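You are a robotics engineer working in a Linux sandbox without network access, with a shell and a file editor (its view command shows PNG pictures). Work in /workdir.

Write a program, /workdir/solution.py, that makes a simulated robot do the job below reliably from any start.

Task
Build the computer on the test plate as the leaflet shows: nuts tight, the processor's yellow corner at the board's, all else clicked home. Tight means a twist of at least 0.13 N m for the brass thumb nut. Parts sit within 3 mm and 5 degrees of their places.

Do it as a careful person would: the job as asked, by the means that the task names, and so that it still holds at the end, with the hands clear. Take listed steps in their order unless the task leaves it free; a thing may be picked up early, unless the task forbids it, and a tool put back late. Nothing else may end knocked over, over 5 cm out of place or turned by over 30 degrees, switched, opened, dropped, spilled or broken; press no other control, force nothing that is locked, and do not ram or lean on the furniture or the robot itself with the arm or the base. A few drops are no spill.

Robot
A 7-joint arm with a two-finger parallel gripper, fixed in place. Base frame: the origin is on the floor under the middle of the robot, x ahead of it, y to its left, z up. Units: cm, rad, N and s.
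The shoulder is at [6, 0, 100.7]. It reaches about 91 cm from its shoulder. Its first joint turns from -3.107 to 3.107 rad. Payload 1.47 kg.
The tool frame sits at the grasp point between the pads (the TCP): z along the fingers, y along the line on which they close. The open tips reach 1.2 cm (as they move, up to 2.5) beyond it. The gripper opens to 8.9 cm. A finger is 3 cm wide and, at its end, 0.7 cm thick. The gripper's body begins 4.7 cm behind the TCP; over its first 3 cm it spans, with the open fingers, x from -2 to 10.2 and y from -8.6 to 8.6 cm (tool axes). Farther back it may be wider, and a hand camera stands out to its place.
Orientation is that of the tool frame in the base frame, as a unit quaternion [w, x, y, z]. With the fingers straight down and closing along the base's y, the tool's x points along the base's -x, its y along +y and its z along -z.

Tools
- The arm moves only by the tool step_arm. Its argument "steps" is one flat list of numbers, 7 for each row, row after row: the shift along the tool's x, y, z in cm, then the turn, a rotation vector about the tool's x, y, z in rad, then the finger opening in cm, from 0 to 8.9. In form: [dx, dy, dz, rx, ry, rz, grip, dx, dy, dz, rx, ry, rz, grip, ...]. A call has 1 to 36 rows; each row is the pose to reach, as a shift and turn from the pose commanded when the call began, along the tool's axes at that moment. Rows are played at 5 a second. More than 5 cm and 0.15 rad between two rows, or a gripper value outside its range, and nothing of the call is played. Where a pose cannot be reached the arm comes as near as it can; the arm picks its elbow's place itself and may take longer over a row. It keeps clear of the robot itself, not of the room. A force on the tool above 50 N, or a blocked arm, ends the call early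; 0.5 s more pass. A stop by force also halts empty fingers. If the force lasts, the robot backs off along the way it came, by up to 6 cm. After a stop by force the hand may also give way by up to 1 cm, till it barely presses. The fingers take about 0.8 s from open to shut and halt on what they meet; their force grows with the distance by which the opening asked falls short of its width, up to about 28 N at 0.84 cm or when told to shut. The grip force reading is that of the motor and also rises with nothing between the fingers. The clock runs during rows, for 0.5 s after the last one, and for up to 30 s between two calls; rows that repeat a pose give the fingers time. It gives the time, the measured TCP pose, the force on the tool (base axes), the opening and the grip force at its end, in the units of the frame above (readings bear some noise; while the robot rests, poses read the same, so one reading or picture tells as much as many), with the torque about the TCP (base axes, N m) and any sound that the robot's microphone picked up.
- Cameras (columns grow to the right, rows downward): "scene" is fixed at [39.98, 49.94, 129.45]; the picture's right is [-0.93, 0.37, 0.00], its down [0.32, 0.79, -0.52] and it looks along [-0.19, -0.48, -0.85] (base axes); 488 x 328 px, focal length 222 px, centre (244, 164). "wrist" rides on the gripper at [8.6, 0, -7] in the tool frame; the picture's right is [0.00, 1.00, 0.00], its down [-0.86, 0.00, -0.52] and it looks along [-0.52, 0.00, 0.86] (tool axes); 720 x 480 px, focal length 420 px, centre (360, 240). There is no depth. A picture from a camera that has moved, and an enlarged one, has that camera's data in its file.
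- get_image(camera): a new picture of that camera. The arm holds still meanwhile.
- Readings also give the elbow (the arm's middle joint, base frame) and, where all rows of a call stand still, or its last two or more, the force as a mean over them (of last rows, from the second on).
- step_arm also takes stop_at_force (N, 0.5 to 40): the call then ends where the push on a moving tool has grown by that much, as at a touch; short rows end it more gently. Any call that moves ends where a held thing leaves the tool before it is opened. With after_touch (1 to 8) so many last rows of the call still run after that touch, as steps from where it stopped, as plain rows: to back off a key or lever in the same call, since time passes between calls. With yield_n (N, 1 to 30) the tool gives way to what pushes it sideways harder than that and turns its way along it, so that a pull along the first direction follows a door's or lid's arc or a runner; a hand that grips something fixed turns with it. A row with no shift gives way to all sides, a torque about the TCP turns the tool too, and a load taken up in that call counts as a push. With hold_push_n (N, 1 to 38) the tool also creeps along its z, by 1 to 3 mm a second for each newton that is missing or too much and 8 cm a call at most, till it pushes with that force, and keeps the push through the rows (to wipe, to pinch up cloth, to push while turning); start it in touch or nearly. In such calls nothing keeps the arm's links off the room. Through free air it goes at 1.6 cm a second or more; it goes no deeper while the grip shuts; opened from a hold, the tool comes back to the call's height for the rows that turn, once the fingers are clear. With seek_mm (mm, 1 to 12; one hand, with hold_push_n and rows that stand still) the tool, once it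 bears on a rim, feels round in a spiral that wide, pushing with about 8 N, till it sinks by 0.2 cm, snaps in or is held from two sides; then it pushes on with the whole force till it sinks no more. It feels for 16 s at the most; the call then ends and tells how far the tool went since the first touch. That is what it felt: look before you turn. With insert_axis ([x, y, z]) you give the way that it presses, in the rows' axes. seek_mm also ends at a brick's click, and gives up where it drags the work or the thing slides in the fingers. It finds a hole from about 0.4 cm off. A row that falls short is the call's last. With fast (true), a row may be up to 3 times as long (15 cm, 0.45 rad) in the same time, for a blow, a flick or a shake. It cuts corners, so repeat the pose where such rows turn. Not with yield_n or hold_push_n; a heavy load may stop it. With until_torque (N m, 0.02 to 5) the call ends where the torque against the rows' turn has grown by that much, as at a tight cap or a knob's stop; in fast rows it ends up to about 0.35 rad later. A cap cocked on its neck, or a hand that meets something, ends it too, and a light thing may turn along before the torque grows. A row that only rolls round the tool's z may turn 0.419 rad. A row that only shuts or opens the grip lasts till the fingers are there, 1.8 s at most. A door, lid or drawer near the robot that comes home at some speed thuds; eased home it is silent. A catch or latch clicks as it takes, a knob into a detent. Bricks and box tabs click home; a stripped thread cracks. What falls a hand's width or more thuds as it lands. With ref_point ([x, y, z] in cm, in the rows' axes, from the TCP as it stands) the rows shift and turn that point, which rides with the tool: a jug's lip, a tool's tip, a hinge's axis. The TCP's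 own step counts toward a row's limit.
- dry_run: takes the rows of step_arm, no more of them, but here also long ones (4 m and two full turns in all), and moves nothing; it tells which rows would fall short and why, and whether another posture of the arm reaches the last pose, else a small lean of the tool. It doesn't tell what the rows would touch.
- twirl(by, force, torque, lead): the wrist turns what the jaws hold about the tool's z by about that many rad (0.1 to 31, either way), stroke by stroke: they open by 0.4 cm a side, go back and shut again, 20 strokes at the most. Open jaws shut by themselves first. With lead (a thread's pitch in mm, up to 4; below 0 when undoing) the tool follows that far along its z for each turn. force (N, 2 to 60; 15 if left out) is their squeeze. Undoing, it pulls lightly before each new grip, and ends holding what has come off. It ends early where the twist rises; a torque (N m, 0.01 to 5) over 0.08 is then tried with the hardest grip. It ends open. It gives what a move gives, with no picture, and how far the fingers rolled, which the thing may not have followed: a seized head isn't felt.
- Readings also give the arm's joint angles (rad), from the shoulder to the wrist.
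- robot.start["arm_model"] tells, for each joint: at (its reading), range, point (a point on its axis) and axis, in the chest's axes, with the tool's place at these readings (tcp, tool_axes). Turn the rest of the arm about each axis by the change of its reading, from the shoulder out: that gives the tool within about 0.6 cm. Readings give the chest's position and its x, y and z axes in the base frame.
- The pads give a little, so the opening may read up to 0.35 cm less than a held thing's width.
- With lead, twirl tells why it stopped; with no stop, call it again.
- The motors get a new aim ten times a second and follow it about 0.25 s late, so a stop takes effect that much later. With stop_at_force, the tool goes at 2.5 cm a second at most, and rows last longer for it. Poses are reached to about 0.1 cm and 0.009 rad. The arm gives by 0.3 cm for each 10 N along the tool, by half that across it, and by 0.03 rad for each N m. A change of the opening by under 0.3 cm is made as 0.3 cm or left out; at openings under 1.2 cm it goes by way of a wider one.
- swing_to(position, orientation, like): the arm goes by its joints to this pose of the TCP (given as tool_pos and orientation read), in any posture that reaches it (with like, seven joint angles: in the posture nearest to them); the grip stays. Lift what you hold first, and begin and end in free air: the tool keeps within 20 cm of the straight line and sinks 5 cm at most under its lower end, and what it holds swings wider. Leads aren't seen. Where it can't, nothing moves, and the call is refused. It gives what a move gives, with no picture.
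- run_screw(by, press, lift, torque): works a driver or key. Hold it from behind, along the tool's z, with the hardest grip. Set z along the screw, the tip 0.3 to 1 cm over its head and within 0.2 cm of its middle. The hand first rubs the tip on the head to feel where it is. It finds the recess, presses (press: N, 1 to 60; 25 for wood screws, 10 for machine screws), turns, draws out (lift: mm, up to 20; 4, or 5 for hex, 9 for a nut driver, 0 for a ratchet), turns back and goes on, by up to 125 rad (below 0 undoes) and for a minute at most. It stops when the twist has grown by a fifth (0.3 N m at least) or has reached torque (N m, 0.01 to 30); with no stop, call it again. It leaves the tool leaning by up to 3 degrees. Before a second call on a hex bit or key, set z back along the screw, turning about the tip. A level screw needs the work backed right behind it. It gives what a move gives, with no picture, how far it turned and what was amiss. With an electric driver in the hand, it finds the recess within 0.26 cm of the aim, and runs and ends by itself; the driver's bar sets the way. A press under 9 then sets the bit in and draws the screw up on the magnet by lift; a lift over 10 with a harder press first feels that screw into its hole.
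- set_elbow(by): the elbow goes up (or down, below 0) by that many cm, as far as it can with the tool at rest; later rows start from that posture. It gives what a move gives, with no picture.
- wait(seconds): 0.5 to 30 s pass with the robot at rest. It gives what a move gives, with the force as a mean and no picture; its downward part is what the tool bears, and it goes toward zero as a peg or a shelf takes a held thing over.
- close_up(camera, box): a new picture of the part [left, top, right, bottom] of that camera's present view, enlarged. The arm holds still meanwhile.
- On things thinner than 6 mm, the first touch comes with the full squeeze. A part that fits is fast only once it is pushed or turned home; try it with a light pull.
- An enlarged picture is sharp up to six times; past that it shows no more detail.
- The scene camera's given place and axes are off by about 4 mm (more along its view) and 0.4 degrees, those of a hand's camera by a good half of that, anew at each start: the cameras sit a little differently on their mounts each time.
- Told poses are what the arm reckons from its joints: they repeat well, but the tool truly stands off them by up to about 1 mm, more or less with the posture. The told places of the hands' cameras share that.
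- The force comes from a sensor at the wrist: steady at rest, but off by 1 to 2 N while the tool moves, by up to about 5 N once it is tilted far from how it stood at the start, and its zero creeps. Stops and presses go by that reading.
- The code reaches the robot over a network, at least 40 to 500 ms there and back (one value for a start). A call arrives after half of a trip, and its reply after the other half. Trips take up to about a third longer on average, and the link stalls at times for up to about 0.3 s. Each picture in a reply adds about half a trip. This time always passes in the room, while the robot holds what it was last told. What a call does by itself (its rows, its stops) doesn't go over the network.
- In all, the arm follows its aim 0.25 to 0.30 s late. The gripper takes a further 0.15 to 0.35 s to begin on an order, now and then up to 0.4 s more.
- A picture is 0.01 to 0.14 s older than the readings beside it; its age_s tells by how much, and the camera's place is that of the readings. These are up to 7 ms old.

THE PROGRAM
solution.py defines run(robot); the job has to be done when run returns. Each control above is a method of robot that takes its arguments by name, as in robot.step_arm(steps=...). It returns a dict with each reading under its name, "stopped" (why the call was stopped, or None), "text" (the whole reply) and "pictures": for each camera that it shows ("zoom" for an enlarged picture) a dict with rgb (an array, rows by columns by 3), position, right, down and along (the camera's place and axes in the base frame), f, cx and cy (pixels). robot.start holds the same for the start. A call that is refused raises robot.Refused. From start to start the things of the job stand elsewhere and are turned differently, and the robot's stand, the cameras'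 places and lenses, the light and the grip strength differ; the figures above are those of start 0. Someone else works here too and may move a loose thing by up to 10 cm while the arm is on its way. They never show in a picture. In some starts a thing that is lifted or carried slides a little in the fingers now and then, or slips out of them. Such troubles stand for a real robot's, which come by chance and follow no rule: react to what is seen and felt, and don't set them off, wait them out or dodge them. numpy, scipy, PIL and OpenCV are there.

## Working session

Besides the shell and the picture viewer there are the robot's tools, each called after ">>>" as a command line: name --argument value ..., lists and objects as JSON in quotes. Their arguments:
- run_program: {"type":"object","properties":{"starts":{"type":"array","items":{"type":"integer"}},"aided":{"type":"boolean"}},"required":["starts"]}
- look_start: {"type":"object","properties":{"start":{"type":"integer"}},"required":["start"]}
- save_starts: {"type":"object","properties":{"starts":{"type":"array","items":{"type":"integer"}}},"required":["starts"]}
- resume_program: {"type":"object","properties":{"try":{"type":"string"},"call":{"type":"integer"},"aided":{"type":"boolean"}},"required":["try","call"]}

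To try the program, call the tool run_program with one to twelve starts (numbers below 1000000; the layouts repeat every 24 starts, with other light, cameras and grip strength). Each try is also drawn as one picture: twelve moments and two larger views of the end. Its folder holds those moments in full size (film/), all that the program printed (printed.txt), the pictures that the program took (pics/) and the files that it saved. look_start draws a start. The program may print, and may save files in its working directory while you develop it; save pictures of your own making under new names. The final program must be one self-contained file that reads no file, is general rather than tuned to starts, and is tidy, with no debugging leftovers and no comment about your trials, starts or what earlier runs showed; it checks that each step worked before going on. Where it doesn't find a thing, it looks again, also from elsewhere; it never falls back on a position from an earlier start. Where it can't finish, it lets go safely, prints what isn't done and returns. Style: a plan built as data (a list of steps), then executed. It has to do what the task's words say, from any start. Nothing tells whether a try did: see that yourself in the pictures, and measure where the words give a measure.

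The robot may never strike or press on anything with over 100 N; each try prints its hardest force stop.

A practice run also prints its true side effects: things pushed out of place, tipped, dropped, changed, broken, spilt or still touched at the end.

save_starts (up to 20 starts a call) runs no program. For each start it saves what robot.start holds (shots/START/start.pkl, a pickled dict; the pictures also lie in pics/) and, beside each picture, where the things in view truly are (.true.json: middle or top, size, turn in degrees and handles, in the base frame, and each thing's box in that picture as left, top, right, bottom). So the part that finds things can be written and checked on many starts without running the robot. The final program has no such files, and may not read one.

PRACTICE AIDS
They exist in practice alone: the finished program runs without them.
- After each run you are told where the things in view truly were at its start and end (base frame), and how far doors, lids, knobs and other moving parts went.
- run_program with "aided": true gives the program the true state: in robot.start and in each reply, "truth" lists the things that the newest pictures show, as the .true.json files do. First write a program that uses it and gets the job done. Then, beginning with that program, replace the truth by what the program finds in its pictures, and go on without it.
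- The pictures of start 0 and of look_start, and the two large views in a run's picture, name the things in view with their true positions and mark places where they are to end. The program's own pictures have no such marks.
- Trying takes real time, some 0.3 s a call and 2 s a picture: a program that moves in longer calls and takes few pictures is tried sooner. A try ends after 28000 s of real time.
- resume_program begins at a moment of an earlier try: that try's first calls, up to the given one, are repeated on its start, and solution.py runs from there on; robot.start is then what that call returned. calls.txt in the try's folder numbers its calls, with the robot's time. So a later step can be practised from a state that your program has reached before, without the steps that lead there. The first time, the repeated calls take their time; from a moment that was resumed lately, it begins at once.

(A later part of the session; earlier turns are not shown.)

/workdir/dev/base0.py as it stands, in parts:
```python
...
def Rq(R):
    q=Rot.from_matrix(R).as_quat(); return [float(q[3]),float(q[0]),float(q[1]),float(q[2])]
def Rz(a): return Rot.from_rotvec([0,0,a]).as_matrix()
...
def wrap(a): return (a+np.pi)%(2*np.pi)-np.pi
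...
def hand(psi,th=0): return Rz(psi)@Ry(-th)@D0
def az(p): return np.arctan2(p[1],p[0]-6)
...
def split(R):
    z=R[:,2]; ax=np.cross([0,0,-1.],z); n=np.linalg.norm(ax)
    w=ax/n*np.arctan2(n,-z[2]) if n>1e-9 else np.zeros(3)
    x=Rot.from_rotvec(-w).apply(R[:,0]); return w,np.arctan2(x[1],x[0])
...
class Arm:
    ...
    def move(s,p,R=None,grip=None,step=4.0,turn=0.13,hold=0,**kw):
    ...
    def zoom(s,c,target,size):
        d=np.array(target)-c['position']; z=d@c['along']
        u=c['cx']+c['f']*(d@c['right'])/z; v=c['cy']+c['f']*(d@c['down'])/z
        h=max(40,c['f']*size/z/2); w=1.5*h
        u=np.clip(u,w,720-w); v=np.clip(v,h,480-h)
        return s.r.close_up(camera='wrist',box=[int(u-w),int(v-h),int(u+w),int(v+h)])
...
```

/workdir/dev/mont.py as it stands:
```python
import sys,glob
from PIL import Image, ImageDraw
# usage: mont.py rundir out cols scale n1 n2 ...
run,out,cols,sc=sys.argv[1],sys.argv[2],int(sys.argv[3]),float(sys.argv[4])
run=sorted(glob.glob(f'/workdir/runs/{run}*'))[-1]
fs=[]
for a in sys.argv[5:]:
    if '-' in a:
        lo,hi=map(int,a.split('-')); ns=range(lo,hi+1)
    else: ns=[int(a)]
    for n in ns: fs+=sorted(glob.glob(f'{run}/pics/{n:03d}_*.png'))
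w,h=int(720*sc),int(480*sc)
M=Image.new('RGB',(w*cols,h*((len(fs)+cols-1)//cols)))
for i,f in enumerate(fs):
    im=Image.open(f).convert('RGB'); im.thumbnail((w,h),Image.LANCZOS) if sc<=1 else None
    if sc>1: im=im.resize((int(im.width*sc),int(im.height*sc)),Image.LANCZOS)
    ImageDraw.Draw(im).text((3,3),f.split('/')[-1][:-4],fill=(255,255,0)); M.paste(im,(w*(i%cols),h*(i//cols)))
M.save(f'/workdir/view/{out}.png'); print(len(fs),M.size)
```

View /workdir/view/a.png

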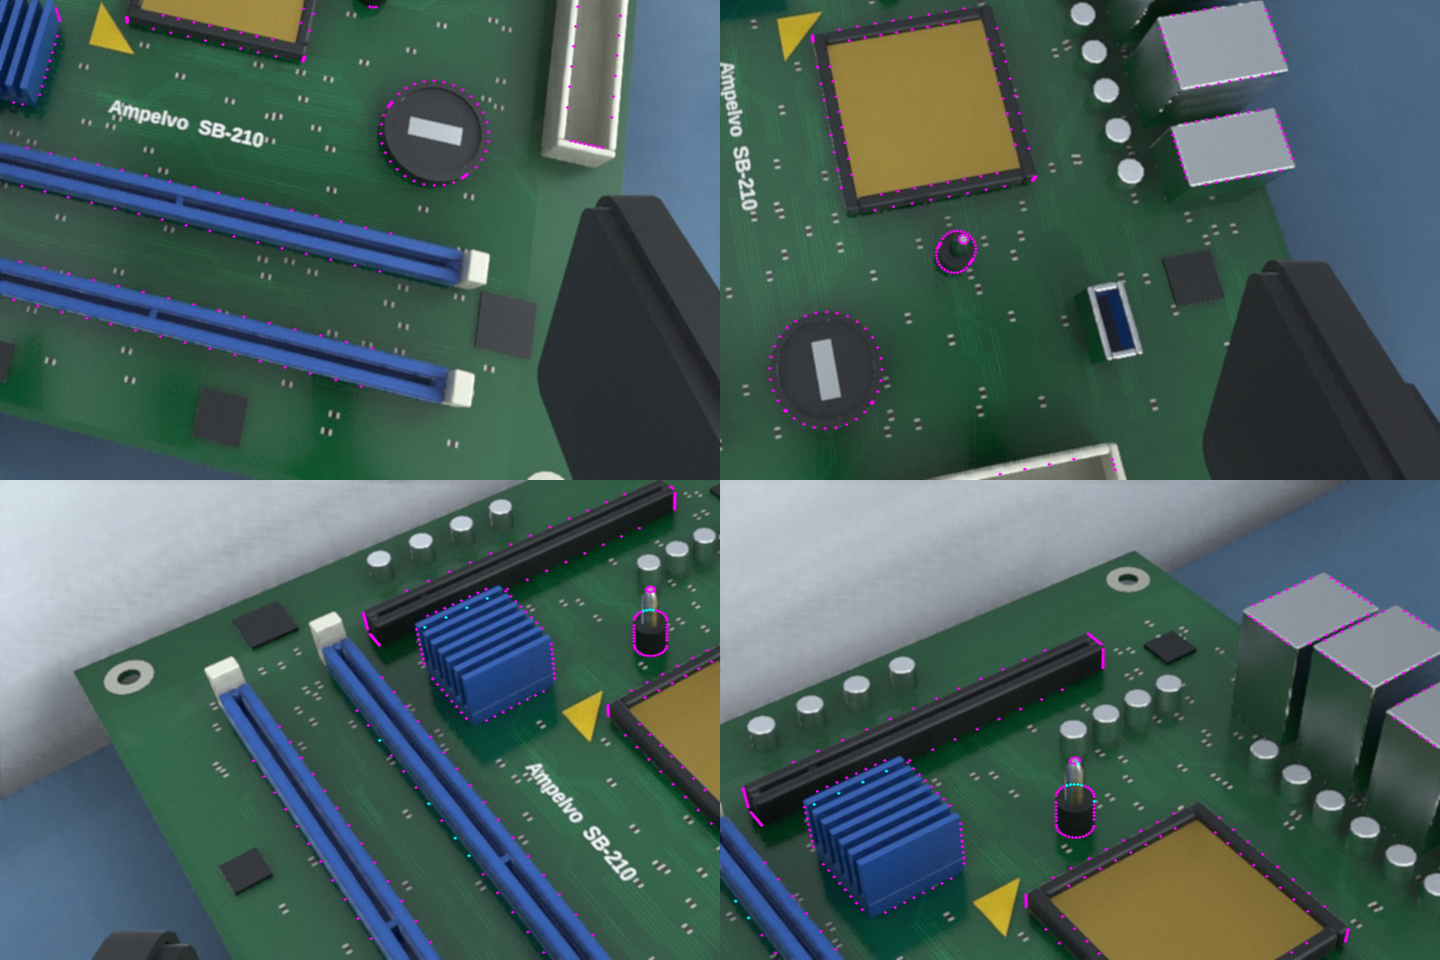

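```bash
cd /workdir && cat > dev/kin0.py <<'EOF'
class Kin:
    def __init__(s,start):
        m=start['arm_model']; s.at=np.array(m['at']); s.lim=np.array(m['range']); s.pt=np.array(m['point'])+[0,0,100.7]
        s.ax=np.array(m['axis']); s.ax/=np.linalg.norm(s.ax,axis=1,keepdims=True); s.tcp=np.array(m['tcp'])+[0,0,100.7]; s.R=np.array(m['tool_axes']).T
    def fk(s,q):
        Rs=Rot.from_rotvec(s.ax*(q-s.at)[:,None]).as_matrix(); R=np.eye(3); t=np.zeros(3); P=[];A=[]
        for k in range(7):
            P.append(R@s.pt[k]+t); A.append(R@s.ax[k]); t=t+R@(s.pt[k]-Rs[k]@s.pt[k]); R=R@Rs[k]
        return R@s.tcp+t,R@s.R,np.array(P),np.array(A)
    def ik(s,p,R):
        a=az(p-24.7*R[:,2]); w,psi=split(R)
        q=np.array([a,.4,0,1.6,0,.6,np.clip(wrap(a-psi),-2.9,2.9)]); W=np.array([0,0,1,0,1,0,0.])
        for it in range(60):
            x,Rx_,P,A=s.fk(q); e=np.r_[(p-x)/20,Rot.from_matrix(R@Rx_.T).as_rotvec()]
            J=np.r_[np.cross(A,x-P).T/20,A.T]
            d=np.linalg.solve(J.T@J*1e4+np.diag(W+.3),J.T@e*1e4-W*q)
            q=np.clip(q+d*min(1,.4/abs(d).max()),s.lim[:,0]+.03,s.lim[:,1]-.03)
            if abs(d).max()<2e-3: break
        return q,np.linalg.norm(e)
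def swing(A,K,p,R):
    q,e=K.ik(np.array(p,float),R); t=A.last['time']
    A.last=A.r.swing_to(position=[float(x) for x in p],orientation=Rq(R),like=[float(x) for x in q])
    A.p,A.R=np.array(p,float),R
    print('swing',q,round(e,4),np.array(A.last['joint angles'])-q,np.array(A.last['tool_pos'])-p,round(A.last['time']-t,1),A.last['stopped'])
def view(A,K,target,dist,psi,th,zooms=(),size=8):
    R=hand(psi,th); p=np.array(target)-R@np.array([-0.517,0,0.856])*dist-R@np.array([8.6,0,-7])
    swing(A,K,p,R); c=A.r.get_image(camera='wrist')['pictures']['wrist']
    for z in zooms: A.zoom(c,z,size)
EOF
cat > dev/e5.py <<'EOF'
def run(robot):
    t0=time.time()
    A=Arm(robot); K=Kin(robot.start); T={}
    for a in(-25,10,45):
        view(A,K,[6+62*np.cos(rad(a)),62*np.sin(rad(a)),74],48,rad(a),.543)
        for t in robot.get_image(camera='scene')['truth']+robot.get_image(camera='wrist')['truth']: T[t['name']]=t
    for t in T.values(): print(t)
    if abs(T['test plate']['centre'][0]-51.3)>.2: print(time.time()-t0,A.last['time']); return
    H=np.array([59.9,3.4,75.]); Rh=Rz(rad(-95))
    pts=[H+Rh@v for v in([7.8,-3,1],[6,5.5,2],[-6,5,2],[-1,5,2],[-7,-4,1.5],[1,-4,1.5])]
    for psi,th in[(0,.543),(0,1.05),(0,-.1),(1.4,-.15),(-1.6,-.15),(2.6,-.1)]:
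        view(A,K,H,28,psi,th,pts,9)
    pts=[[36.5,8.9,75.5],[35.6,-7.7,74.7],[45.2,-1.4,74.6],[46.9,11.2,75]]
    for psi,th in[(0,.3),(0,-.2),(1.5,0),(-1.5,0),(2.7,0)]:
        view(A,K,[41,2,74],30,psi,th,pts,9)
    P=np.array([51.3,30,75]); pts=[P+Rz(rad(-89))@[a*9.5,b*8.5,1] for a in(-1,1) for b in(-1,1)]
    for psi,th in[(.6,.543),(0,0),(1.6,0),(-1.5,0)]:
        view(A,K,P,31,psi,th,pts,5)
    swing(A,K,[45,30,82],hand(.6,0))
    for g in(8.9,6,4,2,.6):
        A.move(A.p,grip=g,hold=5); robot.get_image(camera='wrist')
    print(time.time()-t0,A.last['time'])
EOF
cat dev/base0.py dev/kin0.py dev/e5.py > solution.py
```

```text
(no output)
```

>>> run_program --starts '[10,6,21]' --aided true

```text
start 10: the program ran to its end; ended at 78 s after 125 calls; force stops 0; side effects: none; picture: runs/008_start10/film.png
truly, at the start (base frame, cm): test plate middle [51.3, 30.0, 75.5], turned -89.0 degrees; motherboard middle [56.0, 57.6, 78.1], turned -94.0 degrees; processor middle [53.8, -3.9, 76.0], turned -95.0 degrees; brass thumb nut middle [36.3, 35.9, 75.0], turned -144.0 degrees; brass thumb nut middle [33.5, 32.0, 75.0], turned -98.0 degrees; brass thumb nut middle [35.5, 20.1, 75.0], turned -39.0 degrees; brass thumb nut middle [46.9, 11.2, 75.0], turned 87.0 degrees; coin cell middle [59.7, -4.4, 76.0], turned -95.0 degrees; heat sink middle [36.5, 8.9, 75.5], turned 70.0 degrees; processor fan middle [35.6, -7.7, 74.7], turned -21.0 degrees; red memory module middle [54.0, 7.2, 76.4], turned -95.0 degrees; red memory module middle [58.0, 6.8, 76.4], turned -95.0 degrees; yellow power module middle [45.2, -1.4, 74.6], turned 29.0 degrees; purple licence dongle middle [65.4, -4.9, 76.9], turned -95.0 degrees; blue graphics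 card middle [66.0, 6.1, 77.7], turned 175.0 degrees; relay middle [37.1, -19.9, 75.1], turned -87.0 degrees
truly, at the end (base frame, cm): test plate middle [51.3, 30.0, 75.5], turned -89.0 degrees; motherboard middle [56.0, 57.6, 78.1], turned -94.0 degrees; processor middle [53.8, -3.9, 76.0], turned -95.0 degrees; brass thumb nut middle [36.3, 35.9, 75.0], turned -144.0 degrees; brass thumb nut middle [33.5, 32.0, 75.0], turned -98.0 degrees; brass thumb nut middle [35.5, 20.1, 75.0], turned -39.0 degrees; brass thumb nut middle [46.9, 11.2, 75.0], turned 87.0 degrees; heat sink middle [36.5, 8.9, 75.5], turned 70.0 degrees; processor fan middle [35.6, -7.7, 74.7], turned -21.0 degrees; red memory module middle [54.0, 7.2, 76.4], turned -95.0 degrees; red memory module middle [58.0, 6.8, 76.4], turned -95.0 degrees; yellow power module middle [45.2, -1.4, 74.6], turned 29.0 degrees; blue graphics card middle [66.0, 6.1, 77.7], turned 175.0 degrees; parts holder middle [59.9, 3.4, 75.3], turned -95.0 degrees; leaflet middle [84.7, 34.6, 87.3], turned -97.0 degrees
ot_top_z': [74.0, 76.4]}
{'name': 'parts holder', 'centre': [59.9, 3.4, 75.3], 'size': [22.0, 17.0, 2.6], 'yaw': -95.0, 'tilt': 0, 'foot_top_z': [74.0, 76.6]}
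swing [ 0.013 -0.09   0.047  2.507 -0.149  0.184  0.2  ] 0.0001 [ 0.08  -0.001 -0.084  0.001 -0.005 -0.001 -0.003] [-0.003 -0.03  -0.004] 2.6 None
swing [ 0.217  0.175 -0.021  2.989  0.191 -1.072  0.009] 0.0001 [-0.034 -0.007  0.033  0.001  0.004  0.009 -0.009] [-0.015 -0.06   0.01 ] 2.9 None
swing [0.052 0.635 0.002 1.288 0.004 1.318 0.053] 0.0008 [ 0.009 -0.    -0.014  0.002  0.01  -0.002 -0.006] [ 0.029 -0.03   0.013] 4.1 None
swing [ 0.304  0.416 -0.055  1.654 -0.126  1.137 -1.09 ] 0.0001 [-0.007 -0.001  0.008  0.004 -0.005 -0.003  0.003] [-0.028 -0.004 -0.059] 2.9 None
swing [-0.194  0.296  0.052  1.837  0.156  1.032  1.374] 0.0 [ 0.049 -0.001 -0.054  0.003  0.022  0.001 -0.013] [-0.046  0.032 -0.029] 4.3 None
swing [ 0.183  0.044 -0.006  2.173 -0.087  0.851 -2.368] 0.0 [-0.195  0.001  0.196 -0.002 -0.011  0.001  0.005] [ 0.031 -0.007  0.033] 5.7 None
swing [ 0.049 -0.555  0.014  2.732 -0.018  0.665  0.075] 0.0 [-0.011 -0.002  0.012 -0.001  0.015  0.002 -0.01 ] [-0.061  0.05  -0.018] 4.2 None
swing [0.039 0.166 0.001 1.98  0.008 1.196 0.037] 0.0007 [-0.009  0.     0.009 -0.003 -0.005  0.001  0.003] [ 0.037 -0.01   0.045] 2.2 None
swing [ 0.246 -0.301  0.     2.471 -0.     0.973 -1.254] 0.0019 [-0.002 -0.003  0.002  0.004  0.003 -0.003 -0.004] [-0.079  0.027 -0.05 ] 2.7 None
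swing [-0.137 -0.329  0.     2.494 -0.     0.976  1.363] 0.0 [-0.015  0.001  0.014 -0.     0.007  0.001 -0.   ] [-0.039  0.033 -0.02 ] 4.4 None
swing [ 0.171 -0.588  0.     2.689 -0.     1.041 -2.529] 0.0018 [ 0.037 -0.004 -0.033  0.004 -0.021 -0.004  0.019] [-0.013  0.057 -0.05 ] 5.7 None
swing [ 0.594 -0.144 -0.01   2.465  0.025  0.277 -0.039] 0.0 [-0.063  0.003  0.064 -0.004  0.017  0.007 -0.012] [ 0.033  0.019 -0.054] 4.0 None
swing [ 0.517  0.485 -0.     1.451 -0.     1.206  0.517] 0.0001 [-0.002 -0.003  0.002  0.003  0.002 -0.002 -0.   ] [-0.027 -0.04   0.024] 2.4 None
swing [ 0.693  0.408 -0.     1.566 -0.     1.168 -0.907] 0.0001 [-0.009  0.     0.012 -0.002 -0.007  0.001  0.005] [-0.043  0.016 -0.016] 3.0 None
swing [ 0.458  0.155 -0.     1.916 -0.     1.071  1.958] 0.0 [ 0.078  0.002 -0.082 -0.001  0.014  0.001 -0.014] [-0.005  0.018 -0.036] 4.5 None
swing [ 0.656  0.283 -0.     2.14  -0.     0.718  0.056] 0.0015 [-0.008  0.003  0.007 -0.002  0.     0.003  0.   ] [-0.01  0.04 -0.05] 3.4 None
130.37179112434387 78.4

start 6: the program ran to its end; ended at 12 s after 12 calls; force stops 0; side effects: none; picture: runs/008_start6/film.png
truly, at the start (base frame, cm): test plate middle [67.0, -0.7, 75.5], turned -133.0 degrees; motherboard middle [87.3, 21.7, 78.1], turned -143.0 degrees; processor middle [43.0, -24.6, 76.0], turned -135.0 degrees; brass thumb nut middle [57.6, 19.1, 75.0], turned 109.0 degrees; brass thumb nut middle [41.3, 1.3, 75.0], turned 158.0 degrees; brass thumb nut middle [51.8, 7.9, 75.0], turned -104.0 degrees; coin cell middle [47.2, -28.9, 76.0], turned -135.0 degrees; heat sink middle [41.7, -9.0, 75.5], turned -158.0 degrees; processor fan middle [32.0, -12.9, 74.7], turned -136.0 degrees; red memory module middle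 [50.3, -16.4, 76.4], turned -135.0 degrees; red memory module middle [53.1, -19.3, 76.4], turned -135.0 degrees; yellow power module middle [63.9, -44.4, 74.6], turned 32.0 degrees; purple licence dongle middle [51.2, -33.0, 76.9], turned -135.0 degrees; blue graphics card middle [58.7, -24.9, 77.7], turned 135.0 degrees; parts holder middle [52.4, -23.1, 75.3], turned -135.0 degrees; sensor pack middle [32.4, -32.0, 75.1], turned -133.0 degrees
truly, at the end (base frame, cm): test plate middle [67.0, -0.7, 75.5], turned -133.0 degrees; motherboard middle [87.3, 21.7, 78.1], turned -143.0 degrees; processor middle [43.0, -24.6, 76.0], turned -135.0 degrees; brass thumb nut middle [66.3, 18.7, 75.0], turned 28.0 degrees; brass thumb nut middle [57.6, 19.1, 75.0], turned 109.0 degrees; brass thumb nut middle [41.3, 1.3, 75.0], turned 158.0 degrees; brass thumb nut middle [51.8, 7.9, 75.0], turned -104.0 degrees; heat sink middle [41.7, -9.0, 75.5], turned -158.0 degrees; processor fan middle [32.0, -12.9, 74.7], turned -136.0 degrees; red memory module middle [50.3, -16.4, 76.4], turned -135.0 degrees; red memory module middle [53.1, -19.3, 76.4], turned -135.0 degrees; yellow power module middle [63.9, -44.4, 74.6], turned 32.0 degrees; purple licence dongle middle [51.2, -33.0, 76.9], turned -135.0 degrees; blue graphics card middle [58.7, -24.9, 77.7], turned 135.0 degrees
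swing [-0.436 -0.045 -0.     1.88   0.     0.764 -0.   ] 0.0 [ 0.056 -0.002 -0.058  0.001  0.005 -0.003 -0.007] [-0.041 -0.034 -0.014] 3.8 None
swing [ 0.175 -0.045 -0.     1.88   0.     0.764 -0.   ] 0.0 [-0.24  -0.002  0.23   0.     0.019 -0.001 -0.017] [ 0.005 -0.118  0.046] 3.4 None
swing [ 0.785 -0.045 -0.     1.88   0.     0.764 -0.   ] 0.0 [-0.146  0.001  0.14  -0.004  0.016  0.004 -0.012] [ 0.107 -0.113 -0.004] 3.6 None
{'name': 'test plate', 'centre': [67.0, -0.7, 75.5], 'size': [23.0, 21.0, 3.0], 'yaw': -133.0, 'tilt': 0, 'foot_top_z': [74.0, 77.0]}
{'name': 'motherboard', 'centre': [87.3, 21.7, 78.1], 'size': [21.0, 19.0, 3.2], 'yaw': -143.0, 'tilt': 0, 'foot_top_z': [76.5, 79.7]}
{'name': 'processor', 'centre': [43.0, -24.6, 76.0], 'size': [3.8, 3.8, 0.4], 'yaw': -135.0, 'tilt': 0, 'foot_top_z': [75.8, 76.2]}
{'name': 'brass thumb nut', 'centre': [51.8, 7.9, 75.0], 'size': [1.9, 1.9, 2.1], 'yaw': -104.0, 'tilt': 0, 'foot_top_z': [74.0, 76.1]}
{'name': 'coin cell', 'centre': [47.2, -28.9, 76.0], 'size': [2.0, 2.0, 0.3], 'yaw': -135.0, 'tilt': 0, 'foot_top_z': [75.8, 76.1]}
{'name': 'heat sink', 'centre': [41.7, -9.0, 75.5], 'size': [8.6, 5.6, 3.0], 'yaw': -158.0, 'tilt': 0, 'foot_top_z': [74.0, 77.0]}
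{'name': 'processor fan', 'centre': [32.0, -12.9, 74.7], 'size': [5.0, 5.0, 1.5], 'yaw': -136.0, 'tilt': 0, 'foot_top_z': [74.0, 75.5]}
{'name': 'red memory module', 'centre': [53.1, -19.3, 76.4], 'size': [13.3, 0.6, 3.2], 'yaw': -135.0, 'tilt': 0, 'foot_top_z': [74.8, 78.0]}
{'name': 'yellow power module', 'centre': [63.9, -44.4, 74.6], 'size': [1.2, 5.2, 3.6], 'yaw': 32.0, 'tilt': 90, 'foot_top_z': [74.0, 75.2]}
{'name': 'purple licence dongle', 'centre': [51.2, -33.0, 76.9], 'size': [1.7, 0.9, 4.2], 'yaw': -135.0, 'tilt': 0, 'foot_top_z': [74.8, 79.0]}
{'name': 'blue graphics card', 'centre': [58.7, -24.9, 77.7], 'size': [1.0, 10.0, 5.8], 'yaw': 135.0, 'tilt': 0, 'foot_top_z': [74.8, 80.6]}
{'name': 'parts holder', 'centre': [52.4, -23.1, 75.3], 'size': [22.0, 17.0, 2.6], 'yaw': -135.0, 'tilt': 0, 'foot_top_z': [74.0, 76.6]}
{'name': 'leaflet', 'centre': [89.0, -22.0, 87.3], 'size': [42.0, 19.3, 26.5], 'yaw': -134.0, 'tilt': 0, 'foot_top_z': [74.0, 100.5]}
13.639292240142822 10.8

start 21: the program ran to its end; ended at 9 s after 12 calls; force stops 0; side effects: none; picture: runs/008_start21/film.png
truly, at the start (base frame, cm): test plate middle [68.5, 34.1, 75.5], turned -89.0 degrees; motherboard middle [63.3, 61.3, 78.1], turned -70.0 degrees; processor middle [62.0, 1.3, 76.0], turned -91.0 degrees; brass thumb nut middle [54.0, 41.1, 75.0], turned 75.0 degrees; brass thumb nut middle [53.8, 36.8, 75.0], turned -65.0 degrees; brass thumb nut middle [52.7, 28.0, 75.0], turned -44.0 degrees; brass thumb nut middle [48.3, 16.4, 75.0], turned 179.0 degrees; coin cell middle [68.0, 1.1, 76.0], turned -91.0 degrees; heat sink middle [52.7, 7.2, 75.5], turned 59.0 degrees; processor fan middle [54.6, -6.9, 74.7], turned 82.0 degrees; red memory module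 middle [61.6, 12.3, 76.4], turned -91.0 degrees; red memory module middle [65.6, 12.2, 76.4], turned -91.0 degrees; yellow power module middle [85.6, 2.4, 74.6], turned -41.0 degrees; purple licence dongle middle [73.7, 1.0, 76.9], turned -91.0 degrees; blue graphics card middle [73.6, 12.0, 77.7], turned 179.0 degrees; parts holder middle [67.7, 8.9, 75.3], turned -91.0 degrees
truly, at the end (base frame, cm): test plate middle [68.5, 34.1, 75.5], turned -89.0 degrees; motherboard middle [63.3, 61.3, 78.1], turned -70.0 degrees; processor middle [62.0, 1.3, 76.0], turned -91.0 degrees; brass thumb nut middle [54.0, 41.1, 75.0], turned 75.0 degrees; brass thumb nut middle [53.8, 36.8, 75.0], turned -65.0 degrees; brass thumb nut middle [52.7, 28.0, 75.0], turned -44.0 degrees; brass thumb nut middle [48.3, 16.4, 75.0], turned 179.0 degrees; heat sink middle [52.7, 7.2, 75.5], turned 59.0 degrees; processor fan middle [54.6, -6.9, 74.7], turned 82.0 degrees; red memory module middle [61.6, 12.3, 76.4], turned -91.0 degrees; red memory module middle [65.6, 12.2, 76.4], turned -91.0 degrees; yellow power module middle [85.6, 2.4, 74.6], turned -41.0 degrees; blue graphics card middle [73.6, 12.0, 77.7], turned 179.0 degrees
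truly, parts that move: spares box inner wall turns from 90 (shut) to 0 (open) degrees: 0 at the start, 0 to 0 on the way, 0 at the end; spares box wall top turns from 90 (shut) to 0 (open) degrees: -0 at the start, -0 to -0 on the way, -0 at the end; spares box front wall turns from 90 (shut) to 0 (open) degrees: -0 at the start, -0 to -0 on the way, -0 at the end; spares box right front ear turns from 90 (shut) to 0 (open) degrees: -0 at the start, -0 to -0 on the way, -0 at the end
.5], 'size': [23.0, 21.0, 3.0], 'yaw': -89.0, 'tilt': 0, 'foot_top_z': [74.0, 77.0]}
{'name': 'motherboard', 'centre': [63.3, 61.3, 78.1], 'size': [21.0, 19.0, 3.2], 'yaw': -70.0, 'tilt': 0, 'foot_top_z': [76.5, 79.7]}
{'name': 'processor', 'centre': [62.0, 1.3, 76.0], 'size': [3.8, 3.8, 0.4], 'yaw': -91.0, 'tilt': 0, 'foot_top_z': [75.8, 76.2]}
{'name': 'coin cell', 'centre': [68.0, 1.1, 76.0], 'size': [2.0, 2.0, 0.3], 'yaw': -91.0, 'tilt': 0, 'foot_top_z': [75.8, 76.1]}
{'name': 'heat sink', 'centre': [52.7, 7.2, 75.5], 'size': [8.6, 5.6, 3.0], 'yaw': 59.0, 'tilt': 0, 'foot_top_z': [74.0, 77.0]}
{'name': 'processor fan', 'centre': [54.6, -6.9, 74.7], 'size': [5.0, 5.0, 1.5], 'yaw': 82.0, 'tilt': 0, 'foot_top_z': [74.0, 75.5]}
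{'name': 'red memory module', 'centre': [65.6, 12.2, 76.4], 'size': [13.3, 0.6, 3.2], 'yaw': -91.0, 'tilt': 0, 'foot_top_z': [74.8, 78.0]}
{'name': 'yellow power module', 'centre': [85.6, 2.4, 74.6], 'size': [1.2, 5.2, 3.6], 'yaw': -41.0, 'tilt': 90, 'foot_top_z': [74.0, 75.2]}
{'name': 'purple licence dongle', 'centre': [73.7, 1.0, 76.9], 'size': [1.7, 0.9, 4.2], 'yaw': -91.0, 'tilt': 0, 'foot_top_z': [74.8, 79.0]}
{'name': 'blue graphics card', 'centre': [73.6, 12.0, 77.7], 'size': [1.0, 10.0, 5.8], 'yaw': 179.0, 'tilt': 0, 'foot_top_z': [74.8, 80.6]}
{'name': 'spares box inner wall', 'centre': [64.6, -23.3, 74.1], 'handles': [[64.6, -21.8, 74.1]], 'moves': 'turns', 'axis': [1.0, 0.0, 0.0], 'pivot': [64.6, -25.7, 74.1], 'now': 0.0, 'shut_open': [90.0, 0.0]}
{'name': 'spares box wall top', 'centre': [64.6, -26.0, 74.1], 'moves': 'turns', 'axis': [1.0, 0.0, 0.0], 'pivot': [64.6, -26.4, 74.1], 'now': -0.0, 'shut_open': [90.0, 0.0]}
{'name': 'fuse pack', 'centre': [58.8, -14.7, 74.9], 'size': [5.5, 3.0, 1.8], 'yaw': -94.0, 'tilt': 0, 'foot_top_z': [74.0, 75.8]}
{'name': 'spares box front wall', 'centre': [64.6, -28.8, 74.1], 'moves': 'turns', 'axis': [1.0, 0.0, 0.0], 'pivot': [64.6, -31.2, 74.1], 'now': -0.0, 'shut_open': [90.0, 0.0]}
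{'name': 'spares box right front ear', 'centre': [52.5, -28.6, 74.1], 'handles': [[53.0, -26.3, 74.1]], 'moves': 'turns', 'axis': [1.0, 0.0, 0.0], 'pivot': [52.5, -31.5, 74.1], 'now': -0.0, 'shut_open': [90.0, 0.0]}
{'name': 'brass thumb nut', 'centre': [48.3, 16.4, 75.0], 'size': [1.9, 1.9, 2.1], 'yaw': 179.0, 'tilt': 0, 'foot_top_z': [74.0, 76.1]}
{'name': 'parts holder', 'centre': [67.7, 8.9, 75.3], 'size': [22.0, 17.0, 2.6], 'yaw': -91.0, 'tilt': 0, 'foot_top_z': [74.0, 76.6]}
11.299844741821289 8.0
```

```bash
cd /workdir; ls -d runs/*; for d in runs/00[89]* runs/010*; do stat -c '%y %n' $d/solution.py $d/printed.txt; done; grep -h -e swing -e leaflet -e '^[0-9]' runs/008*/printed.txt | cut -c1-200; ls runs/008*/pics | grep wrist.png | tr '\n' ' '
```

```text
runs/002_start1
runs/004_start0
runs/005_start11
runs/006_start11
runs/007_start10
runs/008_start10
runs/008_start21
runs/008_start6
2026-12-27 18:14:13.596935859 +0000 runs/008_start10/solution.py
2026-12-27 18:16:24.721221126 +0000 runs/008_start10/printed.txt
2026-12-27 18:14:16.012399539 +0000 runs/008_start21/solution.py
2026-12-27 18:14:27.905215542 +0000 runs/008_start21/printed.txt
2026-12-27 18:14:15.042909534 +0000 runs/008_start6/solution.py
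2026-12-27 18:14:29.269215607 +0000 runs/008_start6/printed.txt
swing [-0.436 -0.045  0.     1.88  -0.     0.764  0.   ] 0.0 [-0.058  0.001  0.056 -0.002  0.009  0.    -0.007] [ 0.049  0.006 -0.024] 3.3 None
swing [ 0.175 -0.045  0.     1.88  -0.     0.764  0.   ] 0.0 [ 0.024 -0.002 -0.019  0.003 -0.012 -0.005  0.012] [ 0.005  0.132 -0.034] 1.8 None
swing [ 0.785 -0.045  0.     1.88  -0.     0.764  0.   ] 0.0 [-0.3    0.     0.291 -0.006  0.017  0.004 -0.012] [ 0.107 -0.073  0.026] 2.5 None
swing [ 0.013 -0.09   0.047  2.507 -0.149  0.184  0.2  ] 0.0001 [ 0.08  -0.001 -0.084  0.001 -0.005 -0.001 -0.003] [-0.003 -0.03  -0.004] 2.6 None
swing [ 0.217  0.175 -0.021  2.989  0.191 -1.072  0.009] 0.0001 [-0.034 -0.007  0.033  0.001  0.004  0.009 -0.009] [-0.015 -0.06   0.01 ] 2.9 None
swing [0.052 0.635 0.002 1.288 0.004 1.318 0.053] 0.0008 [ 0.009 -0.    -0.014  0.002  0.01  -0.002 -0.006] [ 0.029 -0.03   0.013] 4.1 None
swing [ 0.304  0.416 -0.055  1.654 -0.126  1.137 -1.09 ] 0.0001 [-0.007 -0.001  0.008  0.004 -0.005 -0.003  0.003] [-0.028 -0.004 -0.059] 2.9 None
swing [-0.194  0.296  0.052  1.837  0.156  1.032  1.374] 0.0 [ 0.049 -0.001 -0.054  0.003  0.022  0.001 -0.013] [-0.046  0.032 -0.029] 4.3 None
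swing [ 0.183  0.044 -0.006  2.173 -0.087  0.851 -2.368] 0.0 [-0.195  0.001  0.196 -0.002 -0.011  0.001  0.005] [ 0.031 -0.007  0.033] 5.7 None
swing [ 0.049 -0.555  0.014  2.732 -0.018  0.665  0.075] 0.0 [-0.011 -0.002  0.012 -0.001  0.015  0.002 -0.01 ] [-0.061  0.05  -0.018] 4.2 None
swing [0.039 0.166 0.001 1.98  0.008 1.196 0.037] 0.0007 [-0.009  0.     0.009 -0.003 -0.005  0.001  0.003] [ 0.037 -0.01   0.045] 2.2 None
swing [ 0.246 -0.301  0.     2.471 -0.     0.973 -1.254] 0.0019 [-0.002 -0.003  0.002  0.004  0.003 -0.003 -0.004] [-0.079  0.027 -0.05 ] 2.7 None
swing [-0.137 -0.329  0.     2.494 -0.     0.976  1.363] 0.0 [-0.015  0.001  0.014 -0.     0.007  0.001 -0.   ] [-0.039  0.033 -0.02 ] 4.4 None
swing [ 0.171 -0.588  0.     2.689 -0.     1.041 -2.529] 0.0018 [ 0.037 -0.004 -0.033  0.004 -0.021 -0.004  0.019] [-0.013  0.057 -0.05 ] 5.7 None
swing [ 0.594 -0.144 -0.01   2.465  0.025  0.277 -0.039] 0.0 [-0.063  0.003  0.064 -0.004  0.017  0.007 -0.012] [ 0.033  0.019 -0.054] 4.0 None
swing [ 0.517  0.485 -0.     1.451 -0.     1.206  0.517] 0.0001 [-0.002 -0.003  0.002  0.003  0.002 -0.002 -0.   ] [-0.027 -0.04   0.024] 2.4 None
swing [ 0.693  0.408 -0.     1.566 -0.     1.168 -0.907] 0.0001 [-0.009  0.     0.012 -0.002 -0.007  0.001  0.005] [-0.043  0.016 -0.016] 3.0 None
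swing [ 0.458  0.155 -0.     1.916 -0.     1.071  1.958] 0.0 [ 0.078  0.002 -0.082 -0.001  0.014  0.001 -0.014] [-0.005  0.018 -0.036] 4.5 None
swing [ 0.656  0.283 -0.     2.14  -0.     0.718  0.056] 0.0015 [-0.008  0.003  0.007 -0.002  0.     0.003  0.   ] [-0.01  0.04 -0.05] 3.4 None
130.37179112434387 78.4
swing [-0.436 -0.045  0.     1.88  -0.     0.764  0.   ] 0.0 [ 0.111  0.    -0.108 -0.002 -0.007  0.002  0.007] [-0.001 -0.034  0.006] 3.5 None
swing [ 0.175 -0.045  0.     1.88  -0.     0.764  0.   ] 0.0 [-0.187  0.001  0.187 -0.004  0.014  0.002 -0.005] [-0.005  0.202 -0.024] 2.2 None
swing [ 0.786 -0.045  0.     1.88  -0.     0.764  0.   ] 0.0 [-0.083  0.001  0.084 -0.004  0.003  0.007  0.002] [-0.183  0.147 -0.014] 2.3 None
11.299844741821289 8.0
swing [-0.436 -0.045 -0.     1.88   0.     0.764 -0.   ] 0.0 [ 0.056 -0.002 -0.058  0.001  0.005 -0.003 -0.007] [-0.041 -0.034 -0.014] 3.8 None
swing [ 0.175 -0.045 -0.     1.88   0.     0.764 -0.   ] 0.0 [-0.24  -0.002  0.23   0.     0.019 -0.001 -0.017] [ 0.005 -0.118  0.046] 3.4 None
swing [ 0.785 -0.045 -0.     1.88   0.     0.764 -0.   ] 0.0 [-0.146  0.001  0.14  -0.004  0.016  0.004 -0.012] [ 0.107 -0.113 -0.004] 3.6 None
{'name': 'leaflet', 'centre': [89.0, -22.0, 87.3], 'size': [42.0, 19.3, 26.5], 'yaw': -134.0, 'tilt': 0, 'foot_top_z': [74.0, 100.5]}
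13.639292240142822 10.8
000_wrist.png 002_wrist.png 004_wrist.png 006_wrist.png 008_wrist.png 010_wrist.png 012_wrist.png 014_wrist.png 023_wrist.png 031_wrist.png 040_wrist.png 048_wrist.png 058_wrist.png 066_wrist.png 073_wrist.png 079_wrist.png 086_wrist.png 093_wrist.png 099_wrist.png 106_wrist.png 112_wrist.png 119_wrist.png 127_wrist.png 129_wrist.png 131_wrist.png 134_wrist.png 136_wrist.png 000_wrist.png 002_wrist.png 004_wrist.png 006_wrist.png 008_wrist.png 010_wrist.png 012_wrist.png 000_wrist.png 002_wrist.png 004_wrist.png 006_wrist.png 008_wrist.png 010_wrist.png 012_wrist.png stat: cannot statx 'runs/010*/solution.py': No such file or directory
stat: cannot statx 'runs/010*/printed.txt': No such file or directory
```

```bash
cd /workdir && ls runs/008_start10/pics | grep png | sed 's/.png//' | tr '\n' ' ' | cut -c1-900; python3 dev/mont.py 008_start10 a 3 0.8 24-29 41-46
```

```text
000_scene 000_wrist 002_wrist 003_scene 004_wrist 006_wrist 007_scene 008_wrist 010_wrist 011_scene 012_wrist 014_wrist 015_zoom 016_zoom 017_zoom 018_zoom 019_zoom 020_zoom 023_wrist 024_zoom 025_zoom 026_zoom 027_zoom 028_zoom 029_zoom 031_wrist 032_zoom 033_zoom 034_zoom 035_zoom 036_zoom 037_zoom 040_wrist 041_zoom 042_zoom 043_zoom 044_zoom 045_zoom 046_zoom 048_wrist 049_zoom 050_zoom 051_zoom 052_zoom 053_zoom 054_zoom 058_wrist 059_zoom 060_zoom 061_zoom 062_zoom 063_zoom 064_zoom 066_wrist 067_zoom 068_zoom 069_zoom 070_zoom 073_wrist 074_zoom 075_zoom 076_zoom 077_zoom 079_wrist 080_zoom 081_zoom 082_zoom 083_zoom 086_wrist 087_zoom 088_zoom 089_zoom 090_zoom 093_wrist 094_zoom 095_zoom 096_zoom 097_zoom 099_wrist 100_zoom 101_zoom 102_zoom 103_zoom 106_wrist 107_zoom 108_zoom 109_zoom 110_zoom 112_wrist 113_zoom 114_zoom 115_zoom 116_zoom 119_wrist 120_zoom 121_zoom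 122_zoom 1
12 (1728, 1536)
```

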